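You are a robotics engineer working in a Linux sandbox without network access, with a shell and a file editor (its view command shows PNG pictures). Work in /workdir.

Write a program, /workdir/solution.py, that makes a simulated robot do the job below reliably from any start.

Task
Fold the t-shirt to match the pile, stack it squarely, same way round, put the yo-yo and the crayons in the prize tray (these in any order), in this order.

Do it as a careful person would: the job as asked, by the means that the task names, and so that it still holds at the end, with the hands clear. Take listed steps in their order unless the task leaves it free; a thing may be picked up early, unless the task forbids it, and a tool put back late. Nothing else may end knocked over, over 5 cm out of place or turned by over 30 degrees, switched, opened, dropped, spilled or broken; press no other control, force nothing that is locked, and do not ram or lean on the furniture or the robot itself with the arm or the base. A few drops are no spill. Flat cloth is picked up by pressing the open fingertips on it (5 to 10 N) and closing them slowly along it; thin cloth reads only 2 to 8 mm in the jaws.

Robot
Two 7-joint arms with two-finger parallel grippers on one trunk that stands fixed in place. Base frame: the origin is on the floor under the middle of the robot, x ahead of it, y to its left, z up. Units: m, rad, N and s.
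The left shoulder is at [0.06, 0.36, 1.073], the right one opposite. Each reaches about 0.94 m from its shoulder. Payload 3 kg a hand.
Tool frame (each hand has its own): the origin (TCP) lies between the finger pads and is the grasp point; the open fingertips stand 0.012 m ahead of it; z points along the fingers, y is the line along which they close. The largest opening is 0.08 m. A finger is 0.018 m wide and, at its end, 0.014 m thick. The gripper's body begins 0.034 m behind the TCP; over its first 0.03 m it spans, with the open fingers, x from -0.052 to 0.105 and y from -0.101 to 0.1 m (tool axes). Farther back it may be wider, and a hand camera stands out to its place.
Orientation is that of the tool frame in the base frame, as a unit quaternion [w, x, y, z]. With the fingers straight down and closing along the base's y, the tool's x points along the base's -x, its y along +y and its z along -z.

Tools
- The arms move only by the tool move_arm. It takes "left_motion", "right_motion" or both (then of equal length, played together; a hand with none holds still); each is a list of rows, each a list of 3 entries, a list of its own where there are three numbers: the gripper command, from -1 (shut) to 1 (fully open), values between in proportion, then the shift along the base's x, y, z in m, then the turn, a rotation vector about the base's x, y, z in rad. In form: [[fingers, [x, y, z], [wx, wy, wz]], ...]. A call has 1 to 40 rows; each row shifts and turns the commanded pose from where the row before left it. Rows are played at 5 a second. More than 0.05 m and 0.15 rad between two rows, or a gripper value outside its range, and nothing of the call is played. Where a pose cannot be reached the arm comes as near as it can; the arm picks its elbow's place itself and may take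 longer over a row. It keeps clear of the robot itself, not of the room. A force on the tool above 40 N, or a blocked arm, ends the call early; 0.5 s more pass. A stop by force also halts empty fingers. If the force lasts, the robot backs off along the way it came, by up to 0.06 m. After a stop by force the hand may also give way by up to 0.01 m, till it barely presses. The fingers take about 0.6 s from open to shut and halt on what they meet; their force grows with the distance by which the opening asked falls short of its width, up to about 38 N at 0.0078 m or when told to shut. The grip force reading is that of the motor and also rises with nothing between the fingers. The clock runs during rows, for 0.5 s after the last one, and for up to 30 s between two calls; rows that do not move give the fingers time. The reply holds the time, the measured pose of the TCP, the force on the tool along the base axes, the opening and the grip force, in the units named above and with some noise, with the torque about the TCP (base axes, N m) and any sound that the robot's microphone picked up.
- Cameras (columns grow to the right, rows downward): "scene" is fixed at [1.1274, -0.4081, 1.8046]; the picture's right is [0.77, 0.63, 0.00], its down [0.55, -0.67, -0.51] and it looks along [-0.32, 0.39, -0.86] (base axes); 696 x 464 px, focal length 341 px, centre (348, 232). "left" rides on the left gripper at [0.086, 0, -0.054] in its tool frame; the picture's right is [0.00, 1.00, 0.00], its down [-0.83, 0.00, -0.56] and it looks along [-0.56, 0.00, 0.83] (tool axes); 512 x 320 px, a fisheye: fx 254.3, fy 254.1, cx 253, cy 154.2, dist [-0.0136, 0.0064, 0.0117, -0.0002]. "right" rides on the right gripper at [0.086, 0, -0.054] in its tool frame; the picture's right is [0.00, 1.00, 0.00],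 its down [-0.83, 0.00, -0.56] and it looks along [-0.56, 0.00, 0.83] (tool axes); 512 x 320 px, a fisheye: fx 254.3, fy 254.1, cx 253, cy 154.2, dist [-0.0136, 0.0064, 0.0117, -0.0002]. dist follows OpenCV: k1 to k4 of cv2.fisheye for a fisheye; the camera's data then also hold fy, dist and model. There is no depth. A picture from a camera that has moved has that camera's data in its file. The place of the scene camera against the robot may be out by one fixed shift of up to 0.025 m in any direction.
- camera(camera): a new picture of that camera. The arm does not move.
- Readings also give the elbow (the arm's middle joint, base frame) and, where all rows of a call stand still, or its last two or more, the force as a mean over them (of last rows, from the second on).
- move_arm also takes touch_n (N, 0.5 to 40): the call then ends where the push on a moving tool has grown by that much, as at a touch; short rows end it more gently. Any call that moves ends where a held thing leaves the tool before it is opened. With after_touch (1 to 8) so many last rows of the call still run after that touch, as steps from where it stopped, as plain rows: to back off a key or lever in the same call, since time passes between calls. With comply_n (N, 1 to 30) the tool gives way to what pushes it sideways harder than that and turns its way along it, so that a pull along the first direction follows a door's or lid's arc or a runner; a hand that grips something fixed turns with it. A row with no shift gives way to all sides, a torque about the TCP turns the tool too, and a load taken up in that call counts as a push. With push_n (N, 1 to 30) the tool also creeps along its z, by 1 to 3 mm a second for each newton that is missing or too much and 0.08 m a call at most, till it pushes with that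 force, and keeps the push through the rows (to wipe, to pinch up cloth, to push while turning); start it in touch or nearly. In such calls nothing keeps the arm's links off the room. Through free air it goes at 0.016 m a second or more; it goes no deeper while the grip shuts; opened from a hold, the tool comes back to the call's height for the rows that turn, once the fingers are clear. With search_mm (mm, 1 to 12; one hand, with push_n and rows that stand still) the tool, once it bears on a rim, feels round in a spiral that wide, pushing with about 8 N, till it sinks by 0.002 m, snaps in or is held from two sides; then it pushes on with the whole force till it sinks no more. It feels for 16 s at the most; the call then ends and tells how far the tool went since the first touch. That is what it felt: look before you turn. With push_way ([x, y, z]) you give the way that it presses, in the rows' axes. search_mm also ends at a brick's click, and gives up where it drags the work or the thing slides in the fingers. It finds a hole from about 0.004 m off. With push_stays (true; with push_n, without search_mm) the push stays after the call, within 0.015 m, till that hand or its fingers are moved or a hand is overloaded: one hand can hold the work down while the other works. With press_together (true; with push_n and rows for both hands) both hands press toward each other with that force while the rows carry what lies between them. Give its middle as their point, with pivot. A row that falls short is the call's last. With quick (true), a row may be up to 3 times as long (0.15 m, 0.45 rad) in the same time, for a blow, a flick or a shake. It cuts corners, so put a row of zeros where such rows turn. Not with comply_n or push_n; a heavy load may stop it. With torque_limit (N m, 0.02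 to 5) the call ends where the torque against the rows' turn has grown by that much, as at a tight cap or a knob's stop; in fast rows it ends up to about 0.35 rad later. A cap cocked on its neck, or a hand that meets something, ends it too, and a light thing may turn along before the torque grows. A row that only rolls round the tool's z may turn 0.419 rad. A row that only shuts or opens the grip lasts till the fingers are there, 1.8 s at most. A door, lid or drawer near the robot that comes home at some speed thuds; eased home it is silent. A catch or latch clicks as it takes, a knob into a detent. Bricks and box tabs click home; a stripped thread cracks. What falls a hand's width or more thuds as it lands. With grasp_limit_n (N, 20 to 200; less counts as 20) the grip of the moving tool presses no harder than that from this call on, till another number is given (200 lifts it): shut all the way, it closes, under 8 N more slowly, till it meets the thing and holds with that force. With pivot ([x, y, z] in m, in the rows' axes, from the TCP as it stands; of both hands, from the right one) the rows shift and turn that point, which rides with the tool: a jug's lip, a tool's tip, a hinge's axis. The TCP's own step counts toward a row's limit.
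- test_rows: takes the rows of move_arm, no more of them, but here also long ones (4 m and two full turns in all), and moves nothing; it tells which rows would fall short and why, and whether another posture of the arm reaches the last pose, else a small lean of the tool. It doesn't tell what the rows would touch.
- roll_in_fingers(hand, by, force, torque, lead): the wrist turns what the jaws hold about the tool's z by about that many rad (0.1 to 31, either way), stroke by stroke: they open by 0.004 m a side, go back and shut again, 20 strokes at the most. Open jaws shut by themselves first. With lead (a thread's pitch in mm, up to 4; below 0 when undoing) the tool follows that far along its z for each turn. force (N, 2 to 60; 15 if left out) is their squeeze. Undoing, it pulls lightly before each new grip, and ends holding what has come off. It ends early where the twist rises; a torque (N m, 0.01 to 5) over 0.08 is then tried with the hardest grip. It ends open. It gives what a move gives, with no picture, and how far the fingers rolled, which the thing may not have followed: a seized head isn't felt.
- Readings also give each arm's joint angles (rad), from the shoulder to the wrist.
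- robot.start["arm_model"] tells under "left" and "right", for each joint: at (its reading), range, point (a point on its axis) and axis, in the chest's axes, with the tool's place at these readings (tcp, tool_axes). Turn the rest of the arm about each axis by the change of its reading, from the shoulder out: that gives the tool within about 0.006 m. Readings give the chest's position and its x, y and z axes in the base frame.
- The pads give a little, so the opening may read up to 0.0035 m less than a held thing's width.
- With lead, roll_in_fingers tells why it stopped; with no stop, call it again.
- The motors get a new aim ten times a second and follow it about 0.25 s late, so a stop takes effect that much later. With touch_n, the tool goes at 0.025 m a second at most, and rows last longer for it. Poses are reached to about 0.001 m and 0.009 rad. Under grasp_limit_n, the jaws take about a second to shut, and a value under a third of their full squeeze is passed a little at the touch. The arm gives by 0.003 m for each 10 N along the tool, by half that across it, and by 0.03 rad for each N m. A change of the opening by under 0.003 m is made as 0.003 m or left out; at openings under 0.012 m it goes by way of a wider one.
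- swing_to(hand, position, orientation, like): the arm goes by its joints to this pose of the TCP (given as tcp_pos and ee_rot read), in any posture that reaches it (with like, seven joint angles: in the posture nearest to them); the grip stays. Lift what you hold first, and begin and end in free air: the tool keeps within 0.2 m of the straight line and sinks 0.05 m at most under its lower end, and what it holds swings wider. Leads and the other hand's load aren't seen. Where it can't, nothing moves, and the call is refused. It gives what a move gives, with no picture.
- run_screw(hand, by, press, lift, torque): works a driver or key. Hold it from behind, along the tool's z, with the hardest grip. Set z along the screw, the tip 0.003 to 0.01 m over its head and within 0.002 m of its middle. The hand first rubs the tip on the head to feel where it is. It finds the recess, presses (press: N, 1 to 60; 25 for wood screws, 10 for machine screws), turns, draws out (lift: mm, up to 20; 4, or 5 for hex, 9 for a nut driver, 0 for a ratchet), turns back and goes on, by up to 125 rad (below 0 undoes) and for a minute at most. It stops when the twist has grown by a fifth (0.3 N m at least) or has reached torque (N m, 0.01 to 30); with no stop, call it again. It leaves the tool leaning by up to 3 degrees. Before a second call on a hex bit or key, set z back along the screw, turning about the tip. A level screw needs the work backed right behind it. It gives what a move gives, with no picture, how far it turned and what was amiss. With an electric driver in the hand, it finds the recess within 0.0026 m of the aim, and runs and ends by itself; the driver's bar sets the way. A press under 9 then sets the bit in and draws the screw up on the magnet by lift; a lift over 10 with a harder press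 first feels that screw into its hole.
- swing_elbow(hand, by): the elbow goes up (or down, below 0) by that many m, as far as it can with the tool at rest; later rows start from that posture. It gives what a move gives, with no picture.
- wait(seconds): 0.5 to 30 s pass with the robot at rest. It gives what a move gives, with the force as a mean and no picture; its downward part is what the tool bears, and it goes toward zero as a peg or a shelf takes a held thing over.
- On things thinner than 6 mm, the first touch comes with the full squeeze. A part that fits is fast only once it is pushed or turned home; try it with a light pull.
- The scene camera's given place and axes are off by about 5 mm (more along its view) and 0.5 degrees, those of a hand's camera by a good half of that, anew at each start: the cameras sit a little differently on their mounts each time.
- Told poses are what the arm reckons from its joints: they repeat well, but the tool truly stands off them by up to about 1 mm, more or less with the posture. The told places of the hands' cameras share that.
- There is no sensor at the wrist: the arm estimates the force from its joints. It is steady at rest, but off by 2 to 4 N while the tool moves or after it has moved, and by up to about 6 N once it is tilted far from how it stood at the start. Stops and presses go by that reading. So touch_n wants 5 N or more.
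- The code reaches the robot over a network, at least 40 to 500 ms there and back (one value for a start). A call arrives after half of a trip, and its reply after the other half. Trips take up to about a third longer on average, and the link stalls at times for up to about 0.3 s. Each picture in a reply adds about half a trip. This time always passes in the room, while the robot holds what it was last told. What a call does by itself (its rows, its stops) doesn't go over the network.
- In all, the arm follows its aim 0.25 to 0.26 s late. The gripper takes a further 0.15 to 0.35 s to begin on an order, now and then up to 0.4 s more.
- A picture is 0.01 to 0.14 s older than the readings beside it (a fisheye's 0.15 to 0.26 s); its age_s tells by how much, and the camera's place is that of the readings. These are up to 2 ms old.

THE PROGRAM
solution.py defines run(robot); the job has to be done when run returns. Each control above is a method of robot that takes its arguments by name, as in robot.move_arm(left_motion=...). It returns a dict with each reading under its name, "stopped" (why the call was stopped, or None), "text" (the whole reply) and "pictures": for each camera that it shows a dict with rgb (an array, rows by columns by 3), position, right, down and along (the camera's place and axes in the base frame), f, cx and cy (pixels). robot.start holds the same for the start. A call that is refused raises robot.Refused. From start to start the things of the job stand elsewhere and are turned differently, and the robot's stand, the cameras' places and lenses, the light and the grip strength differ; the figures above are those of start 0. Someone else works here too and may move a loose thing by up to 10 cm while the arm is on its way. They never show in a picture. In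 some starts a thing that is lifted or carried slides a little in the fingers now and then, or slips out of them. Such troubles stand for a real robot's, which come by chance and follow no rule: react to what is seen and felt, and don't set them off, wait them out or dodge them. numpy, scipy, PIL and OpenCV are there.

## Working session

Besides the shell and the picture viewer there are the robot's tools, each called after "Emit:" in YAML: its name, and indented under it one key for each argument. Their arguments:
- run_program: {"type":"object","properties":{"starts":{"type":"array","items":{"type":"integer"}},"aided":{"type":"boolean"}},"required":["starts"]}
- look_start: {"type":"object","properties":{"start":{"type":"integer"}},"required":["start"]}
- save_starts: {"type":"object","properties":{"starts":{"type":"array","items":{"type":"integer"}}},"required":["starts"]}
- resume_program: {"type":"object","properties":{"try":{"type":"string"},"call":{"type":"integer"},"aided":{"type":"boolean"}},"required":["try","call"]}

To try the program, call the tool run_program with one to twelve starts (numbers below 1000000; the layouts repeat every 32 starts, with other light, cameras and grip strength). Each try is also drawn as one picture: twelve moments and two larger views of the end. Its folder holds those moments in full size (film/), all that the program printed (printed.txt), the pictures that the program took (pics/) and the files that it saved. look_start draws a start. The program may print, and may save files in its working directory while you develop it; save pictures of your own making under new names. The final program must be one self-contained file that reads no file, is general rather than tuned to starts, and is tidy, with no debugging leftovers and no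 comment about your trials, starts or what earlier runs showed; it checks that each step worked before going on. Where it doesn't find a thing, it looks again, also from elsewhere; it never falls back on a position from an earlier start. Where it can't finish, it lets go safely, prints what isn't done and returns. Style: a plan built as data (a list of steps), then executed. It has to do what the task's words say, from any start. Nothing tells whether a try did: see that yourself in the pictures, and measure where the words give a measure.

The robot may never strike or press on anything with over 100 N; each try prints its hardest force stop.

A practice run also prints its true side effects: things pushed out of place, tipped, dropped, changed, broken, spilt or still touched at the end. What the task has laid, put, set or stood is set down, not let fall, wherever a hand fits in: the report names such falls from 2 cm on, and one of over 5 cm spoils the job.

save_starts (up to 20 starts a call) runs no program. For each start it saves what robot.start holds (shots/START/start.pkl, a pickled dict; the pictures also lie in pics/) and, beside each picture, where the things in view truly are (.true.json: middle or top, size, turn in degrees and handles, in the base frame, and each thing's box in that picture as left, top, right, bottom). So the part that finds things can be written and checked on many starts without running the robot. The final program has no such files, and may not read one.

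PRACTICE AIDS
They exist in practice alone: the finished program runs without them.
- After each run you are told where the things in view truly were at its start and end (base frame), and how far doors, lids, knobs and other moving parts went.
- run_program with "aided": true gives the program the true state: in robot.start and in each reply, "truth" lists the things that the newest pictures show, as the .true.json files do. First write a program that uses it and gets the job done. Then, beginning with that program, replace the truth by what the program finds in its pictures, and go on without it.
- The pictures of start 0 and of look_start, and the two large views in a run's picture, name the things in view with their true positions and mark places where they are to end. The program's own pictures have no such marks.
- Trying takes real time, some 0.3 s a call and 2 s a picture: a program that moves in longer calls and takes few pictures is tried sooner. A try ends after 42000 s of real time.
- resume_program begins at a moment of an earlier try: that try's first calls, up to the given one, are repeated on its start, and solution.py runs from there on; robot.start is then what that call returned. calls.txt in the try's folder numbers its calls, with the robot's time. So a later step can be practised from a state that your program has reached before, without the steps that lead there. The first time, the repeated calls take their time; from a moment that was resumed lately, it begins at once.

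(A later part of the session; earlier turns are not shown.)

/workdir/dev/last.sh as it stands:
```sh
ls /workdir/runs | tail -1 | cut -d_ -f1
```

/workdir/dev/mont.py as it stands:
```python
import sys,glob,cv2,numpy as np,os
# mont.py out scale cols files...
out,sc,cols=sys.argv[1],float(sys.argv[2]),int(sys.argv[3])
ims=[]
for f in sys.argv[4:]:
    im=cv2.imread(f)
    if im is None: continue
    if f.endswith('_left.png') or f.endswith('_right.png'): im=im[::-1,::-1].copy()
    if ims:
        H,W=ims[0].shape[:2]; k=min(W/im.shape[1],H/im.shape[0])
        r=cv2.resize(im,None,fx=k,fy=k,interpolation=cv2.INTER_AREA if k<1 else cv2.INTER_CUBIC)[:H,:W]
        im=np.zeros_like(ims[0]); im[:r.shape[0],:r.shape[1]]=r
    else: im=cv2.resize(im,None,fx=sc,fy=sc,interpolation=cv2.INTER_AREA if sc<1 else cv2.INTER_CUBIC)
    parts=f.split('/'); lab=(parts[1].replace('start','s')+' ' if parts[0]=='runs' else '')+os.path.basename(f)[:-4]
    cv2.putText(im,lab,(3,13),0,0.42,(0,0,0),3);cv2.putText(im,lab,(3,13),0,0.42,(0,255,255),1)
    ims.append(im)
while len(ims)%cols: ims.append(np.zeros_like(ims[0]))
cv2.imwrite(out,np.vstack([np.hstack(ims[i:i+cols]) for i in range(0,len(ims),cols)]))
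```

View /workdir/tmp/a.png

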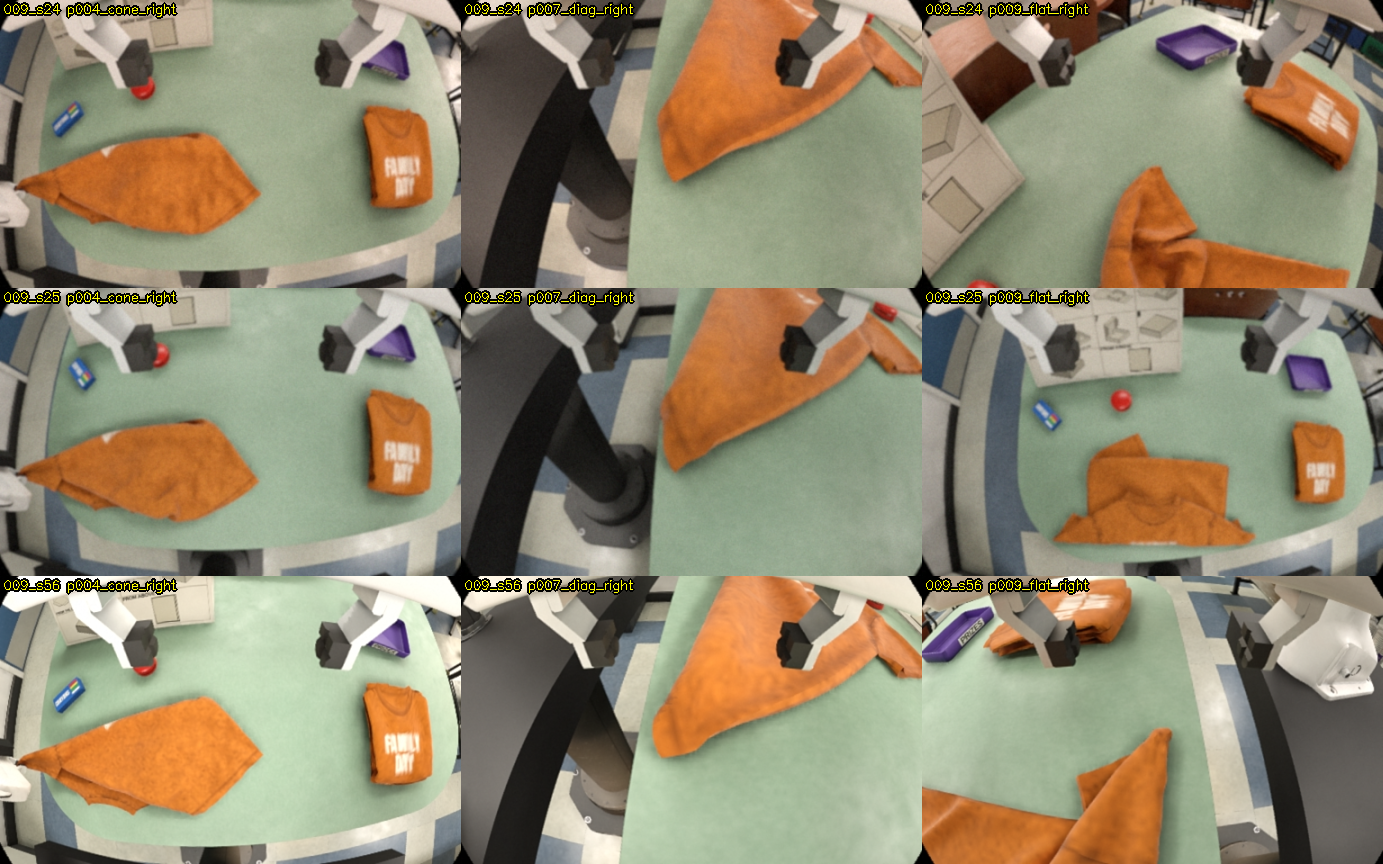

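```bash
cd /workdir
cat > dev/core.py <<'EOF'
import time, pickle, os, sys, json
import numpy as np, cv2
from scipy.spatial.transform import Rotation as Rot

HANDS = ('left', 'right')
SIDE = {'left': 1, 'right': -1}
SHOULDER = {'left': np.array([0.06, 0.36, 1.073]), 'right': np.array([0.06, -0.36, 1.073])}
def rot(v): return Rot.from_rotvec(v).as_matrix()
DOWN = np.diag([-1., 1., -1.])
def P(xy, z): return np.array([xy[0], xy[1], z])
def unit(v): v = np.asarray(v, float); return v / np.linalg.norm(v)
def ang(v): return np.arctan2(v[1], v[0])
def way(a): return np.array([np.cos(a), np.sin(a)])
def wrap(a, per=2*np.pi): return (a + per / 2) % per - per / 2
def orient(yaw, lean): return rot([lean[1], -lean[0], 0]) @ rot([0, 0, yaw]) @ DOWN
def stretch(h, p, lean):
    t = np.hypot(*lean); z = np.append(np.asarray(lean) * np.sinc(t / np.pi), -np.cos(t))
    d = p - 0.207 * z - SHOULDER[h]; a = d @ z
    return np.hypot(a, np.sqrt(max(d @ d - a * a, 0)) - 0.088)
def auto_lean(h, p, along=None, base=(0, 0)):
    out = unit((p - SHOULDER[h])[:2]); base = np.array(base, float)
    e = out if along is None else along * np.sign(along @ out)
    s = stretch(h, p, base)
    if 0.26 <= s <= 0.69: return base
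    best = None
    for t in np.arange(0.02, 0.72, 0.02) * (1 if s > 0.5 else -1):
        q = stretch(h, p, base + t * e); bad = max(0.26 - q, q - 0.69)
        if best is None or bad < best[0]: best = bad, base + t * e
        if bad <= 0: break
    return best[1]
def pose(h, p, yaw, lean=None, level=False):
    p = np.array(p, float)
    return np.r_[p, yaw, auto_lean(h, p, way(yaw) if level else None, (0, 0) if lean is None else lean)]
def view(h, target, dist, yaw=0, pitch=0.42):
    lean = -pitch * way(yaw); R = orient(yaw, lean)
    v = R @ (np.array([-0.56, 0, 0.83]) * np.cos(0.17) + np.array([0.83, 0, 0.56]) * np.sin(0.17))
    return pose(h, np.array(target) - v * dist - R @ np.array([0.086, 0, -0.054]), yaw, lean)
def pick_yaw(h, p, yaw, near):
    az = ang(np.array(p[:2]) - SHOULDER[h][:2])
    c = [yaw + k * np.pi for k in range(-3, 4) if -3.4 < SIDE[h] * (yaw + k * np.pi - az) < 1.85]
    return min(c, key=lambda y: abs(y - near))
LOG = open('log.txt', 'w') if os.path.basename(os.path.dirname(os.getcwd())) == 'runs' else sys.stdout
def log(*a): print(*a, file=LOG, flush=True)
np.set_printoptions(precision=3, suppress=True, linewidth=200)
class Short(Exception): pass

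class Bot:
    def __init__(s, robot):
        s.r = robot; s.last = robot.start; s.n = 0; s.calls = 0
        s.gap = {h: (0. if robot.start[h+'_grasp_force'] > 3 else robot.start[h+'_gripper_width']) for h in HANDS}
        s.t0 = time.time(); s.T = {}
        s.note(robot.start)
    def note(s, d):
        for t in sorted(d.get('truth') or [], key=lambda t: t.get('centre', [0, 0, 0])[2]): s.T[t['name']] = t
    def corners(s): return np.array(s.T['orange t-shirt']['own_corners'] + [s.T['orange t-shirt']['neck']])
    def pos(s, h): return np.array(s.last[h + '_tcp_pos'])
    def R(s, h):
        w, x, y, z = s.last[h + '_ee_rot']; return Rot.from_quat([x, y, z, w]).as_matrix()
    def at(s, h):
        p, R = s.pos(h), s.R(h); z = R[:, 2]; t = np.arccos(np.clip(-z[2], -1, 1))
        lean = z[:2] / np.sinc(t / np.pi)
        yaw = ang(-(rot([lean[1], -lean[0], 0]).T @ R)[:, 0]); mid = ang(p - SHOULDER[h]) - SIDE[h] * 0.785
        return np.r_[p, mid + wrap(yaw - mid), lean]
    def rows(s, tag='rows', **kw):
        s.last = d = s.r.move_arm(**kw); s.calls += 1
        log('%3d %-8s t=%.1f r=%.0f' % (s.calls, tag, d['clock'], time.time() - s.t0), *['%s %s F%s w%.1f g%.0f' % (h[0], np.array(d[h + '_tcp_pos']), d[h + '_contact_force'], d[h + '_gripper_width']*1e3, d[h + '_grasp_force']) for h in HANDS if h+'_motion' in kw], (d['stopped'] or '').replace('the force on the tool changed by as much as was asked; the commanded pose now lies on the row\'s line, as far along as the tool got','touch')[:110])
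        return d
    def go(s, tag='go', speed=0.24, turn=0.70, hold=0, **kw):
        paths = {h: np.atleast_2d(kw.pop(h)) for h in HANDS if h in kw}
        at = {h: s.at(h) for h in paths}; rows = {h: [] for h in paths}
        for k in range(max(map(len, paths.values()))):
            to = {h: path[min(k, len(path) - 1)] for h, path in paths.items()}
            n = int(np.ceil(max(max(np.linalg.norm((to[h] - at[h])[:3]) / speed, (np.linalg.norm((to[h] - at[h])[3:]) + 0.2 * np.linalg.norm((to[h] - at[h])[4:])) / turn, 0.01) for h in paths) * 5))
            for h in paths:
                q = np.linspace(at[h], to[h], n + 1); Rs = [orient(a[3], a[4:]) for a in q]
                rows[h] += [[float(np.clip(s.gap[h] / 0.04 - 1, -1, 1)), (q[i + 1] - q[i])[:3].tolist(), Rot.from_matrix(Rs[i + 1] @ Rs[i].T).as_rotvec().tolist()] for i in range(n)]
            at = to
        for h in paths: rows[h] += [[rows[h][-1][0], [0, 0, 0], [0, 0, 0]]] * hold
        N = len(next(iter(rows.values())))
        for i in range(0, N, 40):
            s.rows(tag, **{h + '_motion': r[i:i+40] for h, r in rows.items()}, **kw)
            if s.last['stopped'] or 'out of reach' in s.last['text']: break
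        for h in paths:
            e = np.linalg.norm(s.pos(h) - at[h][:3])
            if e > 0.008 and 'touch_n' not in kw:
                log('   SHORT', h, round(e, 3), [l[:200] for l in s.last['text'].split('\n') if 'reach' in l])
                if e > 0.04: raise Short(tag)
        return s.last
    def jaws(s, tag='jaws', n=1, hold=0, wiggle=False, **kw):
        goals = {h: kw.pop(h) for h in HANDS if h in kw}
        r = {h + '_motion': [[float(np.clip(g / 0.04 - 1, -1, 1)), [0, 0, 0], [0, 0, wiggle * 0.01 * (-1) ** i]] for i, g in enumerate(list(np.linspace(s.gap[h], v, n + 1)[1:]) + [v] * hold)] for h, v in goals.items()}
        s.gap.update(goals)
        return s.rows(tag, **r, **kw)
    def look(s, cam, tag=''):
        d = s.r.camera(camera=cam); s.calls += 1
        p = d['pictures'][cam]; s.note(d); s.n += 1
        pickle.dump(dict(p, truth=d.get('truth'), read={k: v for k, v in s.last.items() if k not in ('pictures', 'text')}), open('p%03d_%s_%s.pkl' % (s.n, tag, cam), 'wb'))
        cv2.imwrite('p%03d_%s_%s.png' % (s.n, tag, cam), p['rgb'][..., ::-1])
        sh = s.T.get('orange t-shirt')
        log('%3d look' % s.calls, s.n, cam, tag, *([sh['own_corners'], sh['neck'], sh['lies_open'], sh['top_z']] if sh else []))
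        return p
    def pinch(s, zt, gap=0.04, press=6, ck={}, **goals):
        """goals: hand=(xy,yaw)"""
        for h in goals: s.gap[h] = gap
        low = {h: pose(h, P(xy, zt + 0.024), yaw, level=True) for h, (xy, yaw) in goals.items()}
        s.go('above', **{h: [pose(h, q[:3] + [0, 0, 0.06], q[3], q[4:]), q] for h, q in low.items()})
        for h, q in low.items():
            s.go('touch', speed=0.02, touch_n=press, **{h: q - [0, 0, 0.02, 0, 0, 0]})
        s.jaws('pinch', **{h: 0. for h in goals}, **ck)
    def up(s, h, dz): q = s.at(h); return pose(h, q[:3] + [0, 0, dz], q[3], q[4:])
def run(robot):
    try: main(robot)
    except Short as e: print('short', e)
EOF
cat > dev/flat_aided.py <<'EOF'
def flatten(b, ck={}):
    zt = b.T['yo-yo']['foot_top_z'][0]
    H = np.array(b.T['orange t-shirt']['centre'])
    pile = np.array(b.T['folded orange t-shirt']['centre']) if 'folded orange t-shirt' in b.T else H + [0, -0.66, 0]
    x0 = (H[0] + pile[0]) / 2 - 0.19; y0 = pile[1] + 0.14
    c = b.corners()[3]
    L = lambda x, y, z, yaw: pose('left', [x, y, zt + z], yaw)
    R = lambda x, y, z, yaw: pose('right', [x, y, zt + z], yaw)
    b.go(right=view('right', [x0 + 0.15, y0 - 0.2, zt], 0.5), left=L(c[0] + 0.05, c[1], 0.2, 0))
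    b.pinch(zt, gap=0.05, ck=ck, left=(c[:2] + [0.015, 0], 0))
    b.go('lift', left=[L(c[0] + 0.05, c[1] - 0.05, 0.4, 0), L(x0 + 0.15, y0 + 0.17, 0.56, -0.5), L(x0 + 0.14, y0 + 0.28, 0.35, -0.5), L(x0 + 0.13, y0 + 0.47, 0.17, -0.5), L(x0 + 0.12, y0 + 0.70, 0.10, -0.5)])
    b.go(right=view('right', [x0 + 0.15, y0 + 0.2, zt], 0.45))
    b.look('right', 'cone')
    c = b.corners()[1]; d = unit(b.pos('left')[:2] - c[:2])
    b.pinch(zt, gap=0.05, ck=ck, right=(c[:2] + 0.025 * d, ang(d) - np.pi / 2))
    ym = y0 + 0.30; s = 0.25
    way_ = [(x0 + 0.22, 0.38), (x0 + 0.40, 0.38), (x0 + 0.32, 0.22), (x0 + 0.18, 0.09), (x0 + 0.03, 0.035)]
    b.go('diag', left=[L(x, ym + s, z, -1.4) for x, z in way_], right=[R(x, ym - s, z, 0) for x, z in way_])
    b.jaws(left=0.06, right=0.08)
    b.go(left=[b.up('left', 0.1), L(x0 + 0.15, ym + 0.35, 0.25, -1)], right=[b.up('right', 0.1), view('right', [x0 + 0.2, ym, zt], 0.58)])
    b.look('right', 'diag')
    C = b.corners()[:, :2]; neck = C[4]
    a = ang(C[2] - neck) + np.arctan2(0.11, 0.26); e = way(a); n = way(a + np.pi / 2)
    sl, sr = neck - 0.14 * e - 0.045 * n, neck + 0.14 * e - 0.045 * n
    b.pinch(zt, gap=0.04, ck=ck, left=(sl, pick_yaw('left', sl, a, -1.57)), right=(sr, pick_yaw('right', sr, a, 1.57)))
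    b.look('left', 'shoulder'); b.look('right', 'shoulder')
    s = 0.135
    way_ = [(x0 + 0.33, 0.3), (x0 + 0.44, 0.46), (x0 + 0.38, 0.28), (x0 + 0.22, 0.10), (x0 + 0.06, 0.03)]
    b.go('lay', left=[L(x, ym + s, z, -1.57) for x, z in way_], right=[R(x, ym - s, z, 1.57) for x, z in way_])
    b.jaws(left=0.04, right=0.04)
    b.gap['right'] = 0.08
    b.go(left=[b.up('left', 0.1), L(x0 + 0.15, ym + 0.35, 0.25, -1)], right=[b.up('right', 0.1), view('right', [x0 + 0.25, ym, zt], 0.6)])
    b.look('right', 'flat')
    return zt, x0, ym
EOF
cat > dev/e4.py <<'EOF'
def main(robot):
    b = Bot(robot)
    st = int(os.getcwd().split('start')[-1]); k = STARTS.index(st)
    ck = [{}, dict(grasp_limit_n=25), dict(push_n=7), dict(wiggle=True, hold=5)][k % 4]
    zt, x0, ym = flatten(b, ck)
    C = b.corners()[:, :2]; neck = C[4]; hem = (C[0] + C[1]) / 2
    ax = unit(hem - neck); lat = np.array([-ax[1], ax[0]]); mid = (neck + hem) / 2
    half = (0.098, 0.09)[k // 4]
    def flip(h, p, inset):
        sgn = SIDE[h]
        yaw = pick_yaw(h, p, ang(ax), 0)
        b.pinch(zt, gap=0.035, ck=ck, **{h: (p, yaw)})
        r = sgn * (p - mid) @ lat - half
        f = p - sgn * r * lat
        path = [pose(h, P(f + sgn * lat * r * np.cos(t), zt + 0.016 + 0.016 * t / np.pi + 0.6 * r * np.sin(t)), yaw, level=True) for t in np.linspace(0, np.pi, 9)[1:]]
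        b.go('flip', speed=0.15, **{h: path})
        b.look(h, 'held')
        b.jaws(**{h: 0.025})
        b.go(**{h: [b.up(h, 0.06), view(h, P(mid + sgn * 0.1 * lat, zt), 0.55)]})
        b.gap[h] = 0.08
        b.go(**{h: view(h, P(mid + sgn * 0.03 * lat, zt), 0.56)}, hold=3)
        b.look(h, 'fold')
    for h, o in (('right', 'left'), ('left', 'right')):
        sgn = SIDE[h]
        C = b.corners()[:, :2]
        hc = max(C[:2], key=lambda c: sgn * c @ lat); sc = max(C[2:4], key=lambda c: sgn * c @ lat)
        flip(h, sc - sgn * 0.03 * lat + 0.03 * ax, 0)
        C = b.corners()[:, :2]; hc = max(C[:2], key=lambda c: sgn * c @ lat)
        flip(h, hc - sgn * (0.004, 0.014)[h == 'left'] * lat - (0.03, 0.08)[k % 2] * ax, 0)
        b.go(**{h: pose(h, [0.45, ym + sgn * 0.4, zt + 0.4], 0)})
STARTS = [24, 56, 32, 50, 20, 25, 17, 19]
EOF
cat dev/core.py dev/flat_aided.py dev/e4.py > solution.py; python3 -m py_compile solution.py
```

```text
(no output)
```

Emit:
run_program:
  starts: [24,56,32,50,20,25,17,19]
  aided: true

```text
start 24: the program ran to its end; ended at 136 s after 62 calls; force stops 1, the hardest at 40 N; side effects: none; picture: runs/010_start24/film.png
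truly, at the start (base frame, m): orange t-shirt middle [0.435, 0.237, 0.763], its own corners (two of the hem, then the upper outer ends) [[0.461, 0.183, 0.742], [0.413, 0.207, 0.738], [0.468, 0.248, 0.738], [0.289, 0.229, 0.744]], the middle of its top edge [0.395, 0.276, 0.738], 20% lying open; yo-yo middle [0.634, 0.146, 0.753], turned -92.0 degrees; tray top [0.759, -0.458, 0.741], turned -100.0 degrees; crayons middle [0.572, 0.358, 0.747], turned -52.0 degrees; pizza box leaflet middle [0.83, 0.209, 0.869], turned -87.0 degrees; folded orange t-shirt middle [0.478, -0.444, 0.768], turned -90.0 degrees; prize tray middle [0.759, -0.458, 0.752], turned -100.0 degrees; folded orange t-shirt middle [0.476, -0.455, 0.747], turned -93.0 degrees
truly, at the end (base frame, m): orange t-shirt middle [0.486, -0.017, 0.746], its own corners (two of the hem, then the upper outer ends) [[0.705, 0.098, 0.747], [0.697, -0.048, 0.757], [0.393, -0.134, 0.738], [0.456, 0.064, 0.762]], the middle of its top edge [0.278, -0.005, 0.739], 59% lying open; yo-yo middle [0.625, 0.146, 0.753], turned -95.0 degrees; tray top [0.759, -0.458, 0.741], turned -100.0 degrees; crayons middle [0.572, 0.358, 0.747], turned -52.0 degrees; folded orange t-shirt middle [0.478, -0.444, 0.768], turned -90.0 degrees; folded orange t-shirt middle [0.476, -0.455, 0.747], turned -93.0 degrees

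start 56: the program ran to its end; ended at 115 s after 56 calls; force stops 2, the hardest at 98 N; side effects: fd yoyo is still touched; picture: runs/010_start56/film.png
truly, at the start (base frame, m): orange t-shirt middle [0.435, 0.237, 0.77], its own corners (two of the hem, then the upper outer ends) [[0.461, 0.183, 0.749], [0.413, 0.207, 0.745], [0.468, 0.248, 0.745], [0.289, 0.229, 0.751]], the middle of its top edge [0.395, 0.276, 0.745], 20% lying open; yo-yo middle [0.634, 0.146, 0.76], turned -92.0 degrees; tray top [0.759, -0.458, 0.748], turned -100.0 degrees; crayons middle [0.572, 0.358, 0.754], turned -52.0 degrees; pizza box leaflet middle [0.83, 0.209, 0.876], turned -87.0 degrees; folded orange t-shirt middle [0.478, -0.444, 0.775], turned -90.0 degrees; prize tray middle [0.759, -0.458, 0.759], turned -100.0 degrees; folded orange t-shirt middle [0.476, -0.455, 0.754], turned -93.0 degrees
truly, at the end (base frame, m): orange t-shirt middle [0.483, -0.012, 0.754], its own corners (two of the hem, then the upper outer ends) [[0.696, 0.149, 0.745], [0.634, -0.14, 0.745], [0.413, -0.092, 0.758], [0.404, -0.005, 0.771]], the middle of its top edge [0.316, -0.01, 0.768], 51% lying open; yo-yo middle [0.638, 0.143, 0.76], turned -90.0 degrees; tray top [0.759, -0.458, 0.748], turned -100.0 degrees; crayons middle [0.572, 0.358, 0.754], turned -52.0 degrees; pizza box leaflet middle [0.83, 0.209, 0.876], turned -87.0 degrees; folded orange t-shirt middle [0.478, -0.444, 0.775], turned -90.0 degrees; folded orange t-shirt middle [0.476, -0.455, 0.754], turned -93.0 degrees
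short flip

start 32: the program ran to its end; ended at 73 s after 28 calls; force stops 1, the hardest at 72 N; side effects: fd tee is still touched; picture: runs/010_start32/film.png
truly, at the start (base frame, m): orange t-shirt middle [0.416, 0.249, 0.764], its own corners (two of the hem, then the upper outer ends) [[0.433, 0.191, 0.743], [0.389, 0.223, 0.739], [0.45, 0.255, 0.739], [0.271, 0.264, 0.745]], the middle of its top edge [0.383, 0.293, 0.739], 21% lying open; yo-yo middle [0.646, 0.221, 0.754], turned -23.0 degrees; tray top [0.664, -0.328, 0.742], turned -122.0 degrees; crayons middle [0.645, 0.378, 0.748], turned 99.0 degrees
truly, at the end (base frame, m): orange t-shirt middle [0.494, -0.095, 0.755], its own corners (two of the hem, then the upper outer ends) [[0.709, -0.148, 0.744], [0.597, -0.124, 0.745], [0.346, -0.207, 0.745], [0.625, -0.025, 0.745]], the middle of its top edge [0.43, -0.13, 0.755], 35% lying open; yo-yo middle [0.646, 0.221, 0.754], turned -23.0 degrees; tray top [0.664, -0.328, 0.742], turned -122.0 degrees; crayons middle [0.645, 0.378, 0.748], turned 99.0 degrees; folded orange t-shirt middle [0.4, -0.391, 0.769], turned -98.0 degrees; folded orange t-shirt middle [0.396, -0.406, 0.748], turned -100.0 degrees; prize tray middle [0.664, -0.328, 0.753], turned -122.0 degrees
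short flip

start 50: the program ran to its end; ended at 122 s after 62 calls; force stops 0; side effects: none; picture: runs/010_start50/film.png
truly, at the start (base frame, m): orange t-shirt middle [0.437, 0.207, 0.771], its own corners (two of the hem, then the upper outer ends) [[0.466, 0.155, 0.75], [0.417, 0.176, 0.746], [0.47, 0.221, 0.745], [0.292, 0.19, 0.751]], the middle of its top edge [0.395, 0.243, 0.746], 20% lying open; yo-yo middle [0.66, 0.192, 0.76], turned 141.0 degrees; tray top [0.837, -0.47, 0.748], turned -88.0 degrees; crayons middle [0.57, 0.355, 0.754], turned -98.0 degrees; pizza box leaflet middle [0.827, 0.197, 0.877], turned -84.0 degrees
truly, at the end (base frame, m): orange t-shirt middle [0.464, -0.026, 0.755], its own corners (two of the hem, then the upper outer ends) [[0.556, 0.113, 0.747], [0.609, -0.124, 0.746], [0.381, -0.141, 0.745], [0.425, 0.104, 0.745]], the middle of its top edge [0.275, -0.016, 0.747], 57% lying open; yo-yo middle [0.66, 0.192, 0.76], turned 141.0 degrees; tray top [0.837, -0.47, 0.748], turned -88.0 degrees; crayons middle [0.57, 0.355, 0.754], turned -98.0 degrees; folded orange t-shirt middle [0.514, -0.557, 0.775], turned -90.0 degrees; folded orange t-shirt middle [0.513, -0.571, 0.755], turned -93.0 degrees

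start 20: the program ran to its end; ended at 75 s after 28 calls; force stops 1, the hardest at 72 N; side effects: fd tee is still touched; picture: runs/010_start20/film.png
truly, at the start (base frame, m): orange t-shirt middle [0.414, 0.112, 0.775], its own corners (two of the hem, then the upper outer ends) [[0.428, 0.054, 0.755], [0.386, 0.088, 0.751], [0.449, 0.117, 0.75], [0.27, 0.134, 0.756]], the middle of its top edge [0.383, 0.158, 0.751], 21% lying open; yo-yo middle [0.592, 0.068, 0.765], turned 97.0 degrees; tray top [0.77, -0.476, 0.753], turned -80.0 degrees; crayons middle [0.654, 0.237, 0.759], turned -56.0 degrees; pizza box leaflet middle [0.817, 0.116, 0.882], turned -90.0 degrees
truly, at the end (base frame, m): orange t-shirt middle [0.411, -0.234, 0.771], its own corners (two of the hem, then the upper outer ends) [[0.31, -0.288, 0.761], [0.458, -0.304, 0.754], [0.334, -0.292, 0.75], [0.517, -0.135, 0.75]], the middle of its top edge [0.418, -0.229, 0.804], 22% lying open; yo-yo middle [0.592, 0.068, 0.765], turned 97.0 degrees; tray top [0.77, -0.476, 0.753], turned -80.0 degrees; crayons middle [0.654, 0.237, 0.759], turned -56.0 degrees; folded orange t-shirt middle [0.426, -0.537, 0.78], turned -94.0 degrees; folded orange t-shirt middle [0.423, -0.549, 0.759], turned -96.0 degrees
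short flip

start 25: the program ran to its end; ended at 145 s after 62 calls; force stops 0; side effects: none; picture: runs/010_start25/film.png
truly, at the start (base frame, m): orange t-shirt middle [0.476, 0.149, 0.774], its own corners (two of the hem, then the upper outer ends) [[0.5, 0.095, 0.753], [0.453, 0.12, 0.75], [0.509, 0.16, 0.749], [0.33, 0.144, 0.755]], the middle of its top edge [0.436, 0.188, 0.75], 20% lying open; yo-yo middle [0.717, 0.103, 0.764], turned -106.0 degrees; tray top [0.806, -0.494, 0.752], turned -89.0 degrees; crayons middle [0.694, 0.315, 0.758], turned -134.0 degrees; folded orange t-shirt middle [0.518, -0.459, 0.779], turned -96.0 degrees; folded orange t-shirt middle [0.515, -0.474, 0.758], turned -99.0 degrees
truly, at the end (base frame, m): orange t-shirt middle [0.531, -0.024, 0.761], its own corners (two of the hem, then the upper outer ends) [[0.701, 0.107, 0.782], [0.656, -0.122, 0.754], [0.456, -0.127, 0.749], [0.502, 0.081, 0.762]], the middle of its top edge [0.406, -0.023, 0.754], 47% lying open; yo-yo middle [0.717, 0.103, 0.764], turned -106.0 degrees; tray top [0.806, -0.494, 0.752], turned -89.0 degrees; crayons middle [0.694, 0.315, 0.758], turned -134.0 degrees; folded orange t-shirt middle [0.518, -0.459, 0.779], turned -96.0 degrees; folded orange t-shirt middle [0.515, -0.474, 0.758], turned -99.0 degrees

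start 17: the program ran to its end; ended at 34 s after 11 calls; force stops 1, the hardest at 40 N; side effects: fd tee is still touched; picture: runs/010_start17/film.png
truly, at the start (base frame, m): orange t-shirt middle [0.52, 0.259, 0.758], its own corners (two of the hem, then the upper outer ends) [[0.534, 0.201, 0.737], [0.492, 0.234, 0.733], [0.554, 0.263, 0.733], [0.375, 0.28, 0.739]], the middle of its top edge [0.488, 0.304, 0.733], 20% lying open; yo-yo middle [0.714, 0.144, 0.748], turned -6.0 degrees; tray top [0.724, -0.433, 0.736], turned -93.0 degrees; crayons middle [0.725, 0.237, 0.742], turned 76.0 degrees
truly, at the end (base frame, m): orange t-shirt middle [0.493, -0.069, 0.769], its own corners (two of the hem, then the upper outer ends) [[0.611, -0.07, 0.733], [0.553, -0.205, 0.733], [0.637, -0.213, 0.734], [0.472, 0.28, 0.808]], the middle of its top edge [0.52, 0.02, 0.742], 32% lying open; yo-yo middle [0.714, 0.144, 0.748], turned -6.0 degrees; tray top [0.724, -0.433, 0.736], turned -93.0 degrees; crayons middle [0.725, 0.237, 0.742], turned 76.0 degrees; folded orange t-shirt middle [0.453, -0.489, 0.763], turned -95.0 degrees; folded orange t-shirt middle [0.45, -0.498, 0.742], turned -98.0 degrees; prize tray middle [0.724, -0.433, 0.747], turned -93.0 degrees; pizza box leaflet middle [0.893, 0.178, 0.864], turned -94.0 degrees
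short diag

start 19: the program ran to its end; ended at 44 s after 15 calls; force stops 0; side effects: fd tee on the floor; picture: runs/010_start19/film.png
truly, at the start (base frame, m): orange t-shirt middle [0.467, 0.15, 0.769], its own corners (two of the hem, then the upper outer ends) [[0.486, 0.094, 0.748], [0.441, 0.123, 0.744], [0.501, 0.158, 0.743], [0.321, 0.16, 0.749]], the middle of its top edge [0.431, 0.193, 0.744], 20% lying open; yo-yo middle [0.658, 0.101, 0.758], turned -107.0 degrees; tray top [0.76, -0.482, 0.746], turned -118.0 degrees; crayons middle [0.692, 0.218, 0.752], turned -69.0 degrees; pizza box leaflet middle [0.854, 0.172, 0.875], turned -88.0 degrees
truly, at the end (base frame, m): orange t-shirt middle [0.259, -0.004, 0.024], its own corners (two of the hem, then the upper outer ends) [[0.351, 0.199, 0.004], [0.256, 0.073, 0.004], [0.33, -0.185, 0.005], [0.15, 0.038, 0.047]], the middle of its top edge [0.238, -0.182, 0.036], 31% lying open; yo-yo middle [0.658, 0.101, 0.758], turned -107.0 degrees; tray top [0.76, -0.482, 0.746], turned -118.0 degrees; crayons middle [0.692, 0.218, 0.752], turned -69.0 degrees; folded orange t-shirt middle [0.483, -0.513, 0.773], turned -70.0 degrees; folded orange t-shirt middle [0.486, -0.515, 0.752], turned -73.0 degrees
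short above
```

```bash
cd /workdir; N=$(sh dev/last.sh); for s in 24 56 32 50 20 25 17 19; do echo -n "$s: "; awk '/ t=/{split($3,a,"="); if($2=="pinch"){printf "%.1fs ", a[2]-t; for(i=1;i<=NF;i++) if($i~/^[wg][0-9]/) printf "%s ",$i; printf "| "}; t=a[2]}' runs/${N}_start$s/log.txt; echo; grep SHORT runs/${N}_start$s/log.txt | cut -c1-220; done; python3 dev/mont.py tmp/a.png 0.75 4 $(for d in runs/${N}*; do ls $d/p*diag_right.png $d/p*flat_right.png; done)
```

```text
24: 1.8s w3.0 g35 | 2.8s w4.3 g35 | 5.8s w4.0 g13 w3.0 g35 | 2.0s w3.5 g35 | 2.0s w3.5 g36 | 2.2s w3.0 g35 | 1.6s w2.5 g35 | 
   SHORT left 0.017 []
56: 2.2s w3.0 g32 | 2.2s w3.0 g32 | 1.9s w3.0 g32 w2.7 g30 | 1.8s w4.6 g32 | 1.8s w1.9 g31 | 1.7s w3.0 g31 | 2.0s w0.0 g19 | 
   SHORT left 0.021 []
   SHORT left 0.061 []
32: 1.8s w3.0 g28 | 5.7s w7.6 g11 | 5.6s w0.0 g22 w4.6 g7 | 1.4s w2.0 g28 | 
   SHORT right 0.104 []
50: 2.4s w3.5 g13 | 1.8s w5.5 g21 | 2.3s w2.5 g7 w2.5 g44 | 1.8s w3.2 g43 | 2.3s w3.2 g44 | 1.8s w7.0 g5 | 1.8s w0.0 g31 | 
20: 1.7s w3.6 g30 | 2.2s w8.2 g22 | 1.4s w0.0 g24 w4.3 g30 | 1.4s w0.0 g23 | 
   SHORT left 0.01 []
   SHORT left 0.011 []
   SHORT left 0.039 ["left hand out of reach, approached as far as the arm can: row 22 (row 22: the arm would meet the robot's body; short by 0.01 m and 0.0 rad)"]
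   SHORT right 0.031 ["left hand out of reach, approached as far as the arm can: row 22 (row 22: the arm would meet the robot's body; short by 0.01 m and 0.0 rad)"]
   SHORT right 0.141 []
25: 3.5s w3.2 g24 | 3.3s w4.7 g25 | 3.3s w2.2 g24 w3.2 g23 | 3.1s w3.6 g24 | 2.3s w2.5 g23 | 3.1s w4.3 g24 | 3.1s w1.4 g23 | 
17: 1.6s w3.5 g33 | 5.6s w7.0 g16 | 
   SHORT left 0.123 []
19: 1.9s w2.9 g44 | 1.8s w6.1 g26 | 
   SHORT left 0.078 ['left hand out of reach, approached as far as the arm can: row 14 (row 14: the arm would meet the other arm; short by 0.038 m and 0.105 rad)']ls: cannot access 'runs/010_start17/p*diag_right.png': No such file or directory
ls: cannot access 'runs/010_start17/p*flat_right.png': No such file or directory
ls: cannot access 'runs/010_start19/p*flat_right.png': No such file or directory
```

View /workdir/tmp/a.png

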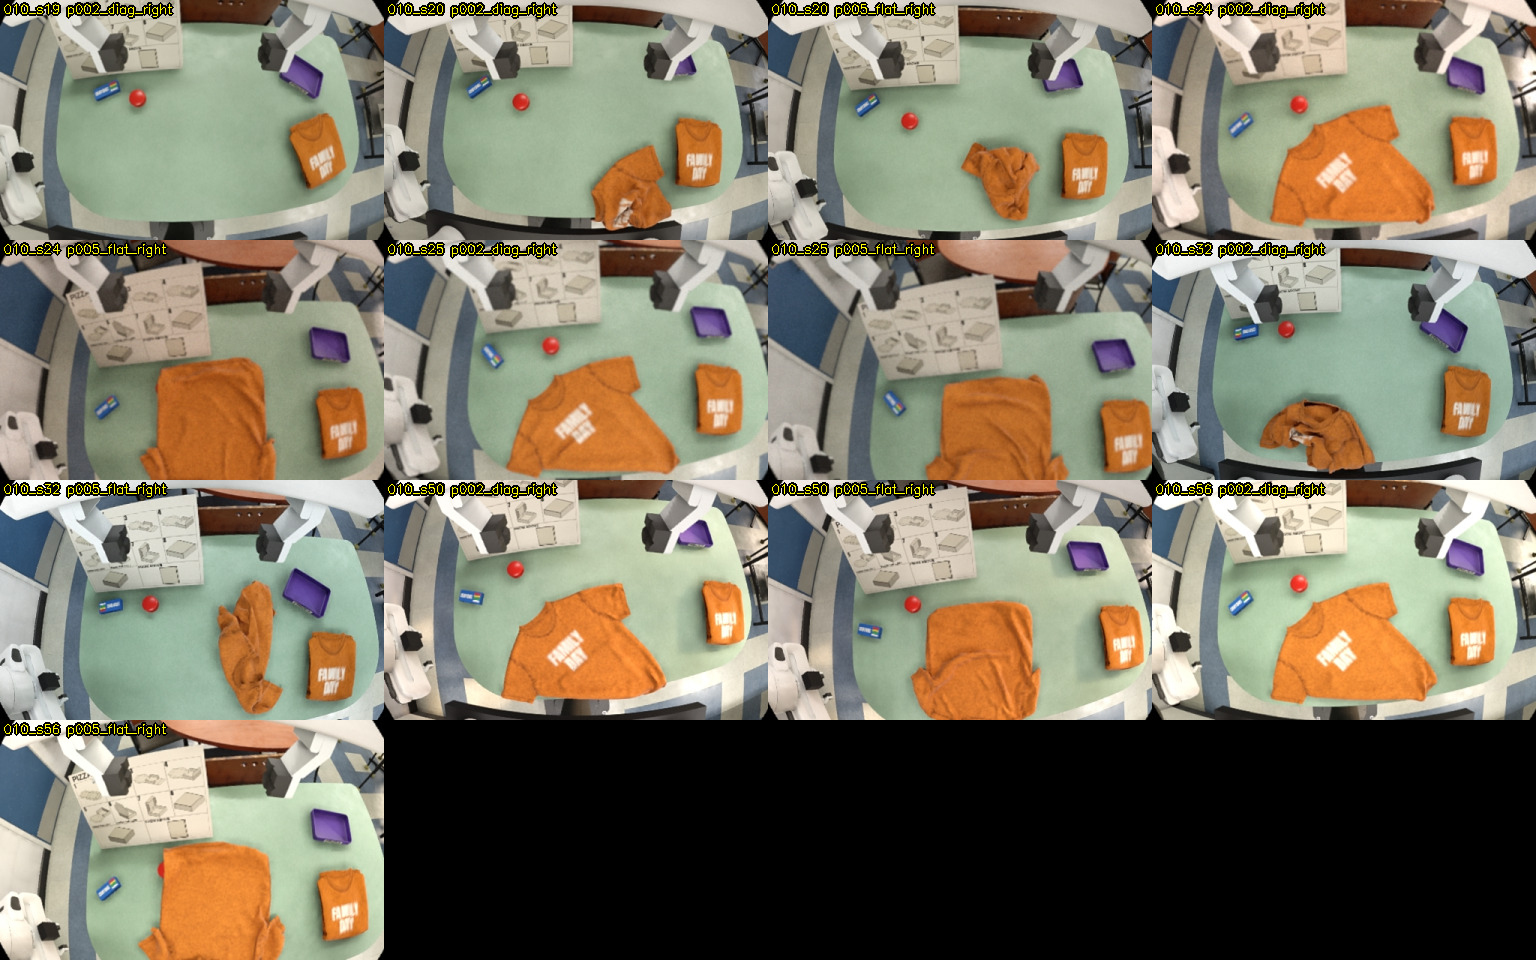

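```bash
cd /workdir && N=$(sh dev/last.sh); python3 dev/mont.py tmp/a.png 0.75 4 runs/${N}_start24/p00[34]*png runs/${N}_start56/p00[34]*png $(for s in 24 56 50; do ls runs/${N}_start$s/p*{held,fold}*.png | sort | head -8; done) ; python3 dev/mont.py tmp/b.png 0.75 4 runs/${N}*/p*cone*png; grep -E "look.*(flat|fold)" runs/${N}_start{24,56,50}/log.txt | cut -c15-
```

```text
24/log.txt: 24 look 5 right flat [[0.695, 0.156, 0.738], [0.695, -0.13, 0.738], [0.39, -0.138, 0.738], [0.403, 0.213, 0.738]] [0.319, -0.011, 0.759] 0.82 0.78
24/log.txt: 33 look 7 right fold [[0.694, 0.156, 0.738], [0.695, -0.133, 0.738], [0.389, -0.129, 0.738], [0.402, 0.214, 0.738]] [0.315, -0.017, 0.763] 0.79 0.78
24/log.txt: 42 look 9 right fold [[0.701, 0.152, 0.738], [0.7, -0.055, 0.758], [0.393, -0.134, 0.738], [0.402, 0.214, 0.738]] [0.297, -0.015, 0.761] 0.73 0.782
24/log.txt: 52 look 11 left fold [[0.692, 0.154, 0.738], [0.696, -0.051, 0.758], [0.393, -0.134, 0.738], [0.455, 0.063, 0.762]] [0.278, -0.005, 0.739] 0.61 0.785
24/log.txt: 61 look 13 left fold [[0.705, 0.098, 0.747], [0.697, -0.048, 0.757], [0.393, -0.134, 0.738], [0.456, 0.064, 0.762]] [0.278, -0.005, 0.739] 0.59 0.785
56/log.txt: 24 look 5 right flat [[0.706, 0.155, 0.745], [0.659, -0.141, 0.745], [0.405, -0.198, 0.745], [0.384, 0.235, 0.756]] [0.338, -0.01, 0.762] 0.81 0.789
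56/log.txt: 33 look 7 right fold [[0.704, 0.152, 0.745], [0.641, -0.137, 0.745], [0.412, -0.087, 0.757], [0.383, 0.235, 0.756]] [0.323, -0.012, 0.767] 0.66 0.794
56/log.txt: 42 look 9 right fold [[0.704, 0.152, 0.745], [0.634, -0.14, 0.745], [0.413, -0.091, 0.758], [0.383, 0.235, 0.756]] [0.323, -0.012, 0.767] 0.64 0.794
56/log.txt: 52 look 11 left fold [[0.697, 0.151, 0.745], [0.634, -0.14, 0.745], [0.413, -0.092, 0.758], [0.404, -0.005, 0.771]] [0.316, -0.01, 0.768] 0.51 0.794
50/log.txt: 24 look 5 right flat [[0.573, 0.117, 0.747], [0.615, -0.148, 0.746], [0.374, -0.151, 0.745], [0.398, 0.159, 0.745]] [0.277, -0.017, 0.75] 0.73 0.784
50/log.txt: 33 look 7 right fold [[0.573, 0.117, 0.746], [0.611, -0.146, 0.746], [0.373, -0.146, 0.745], [0.398, 0.159, 0.745]] [0.278, -0.022, 0.747] 0.72 0.783
50/log.txt: 42 look 9 right fold [[0.573, 0.117, 0.746], [0.609, -0.128, 0.746], [0.382, -0.141, 0.745], [0.398, 0.159, 0.745]] [0.278, -0.022, 0.748] 0.67 0.789
50/log.txt: 52 look 11 left fold [[0.559, 0.108, 0.747], [0.609, -0.127, 0.746], [0.381, -0.141, 0.745], [0.422, 0.094, 0.745]] [0.274, -0.016, 0.747] 0.57 0.788
50/log.txt: 61 look 13 left fold [[0.556, 0.113, 0.747], [0.609, -0.124, 0.746], [0.381, -0.141, 0.745], [0.425, 0.104, 0.745]] [0.275, -0.016, 0.747] 0.57 0.787
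```

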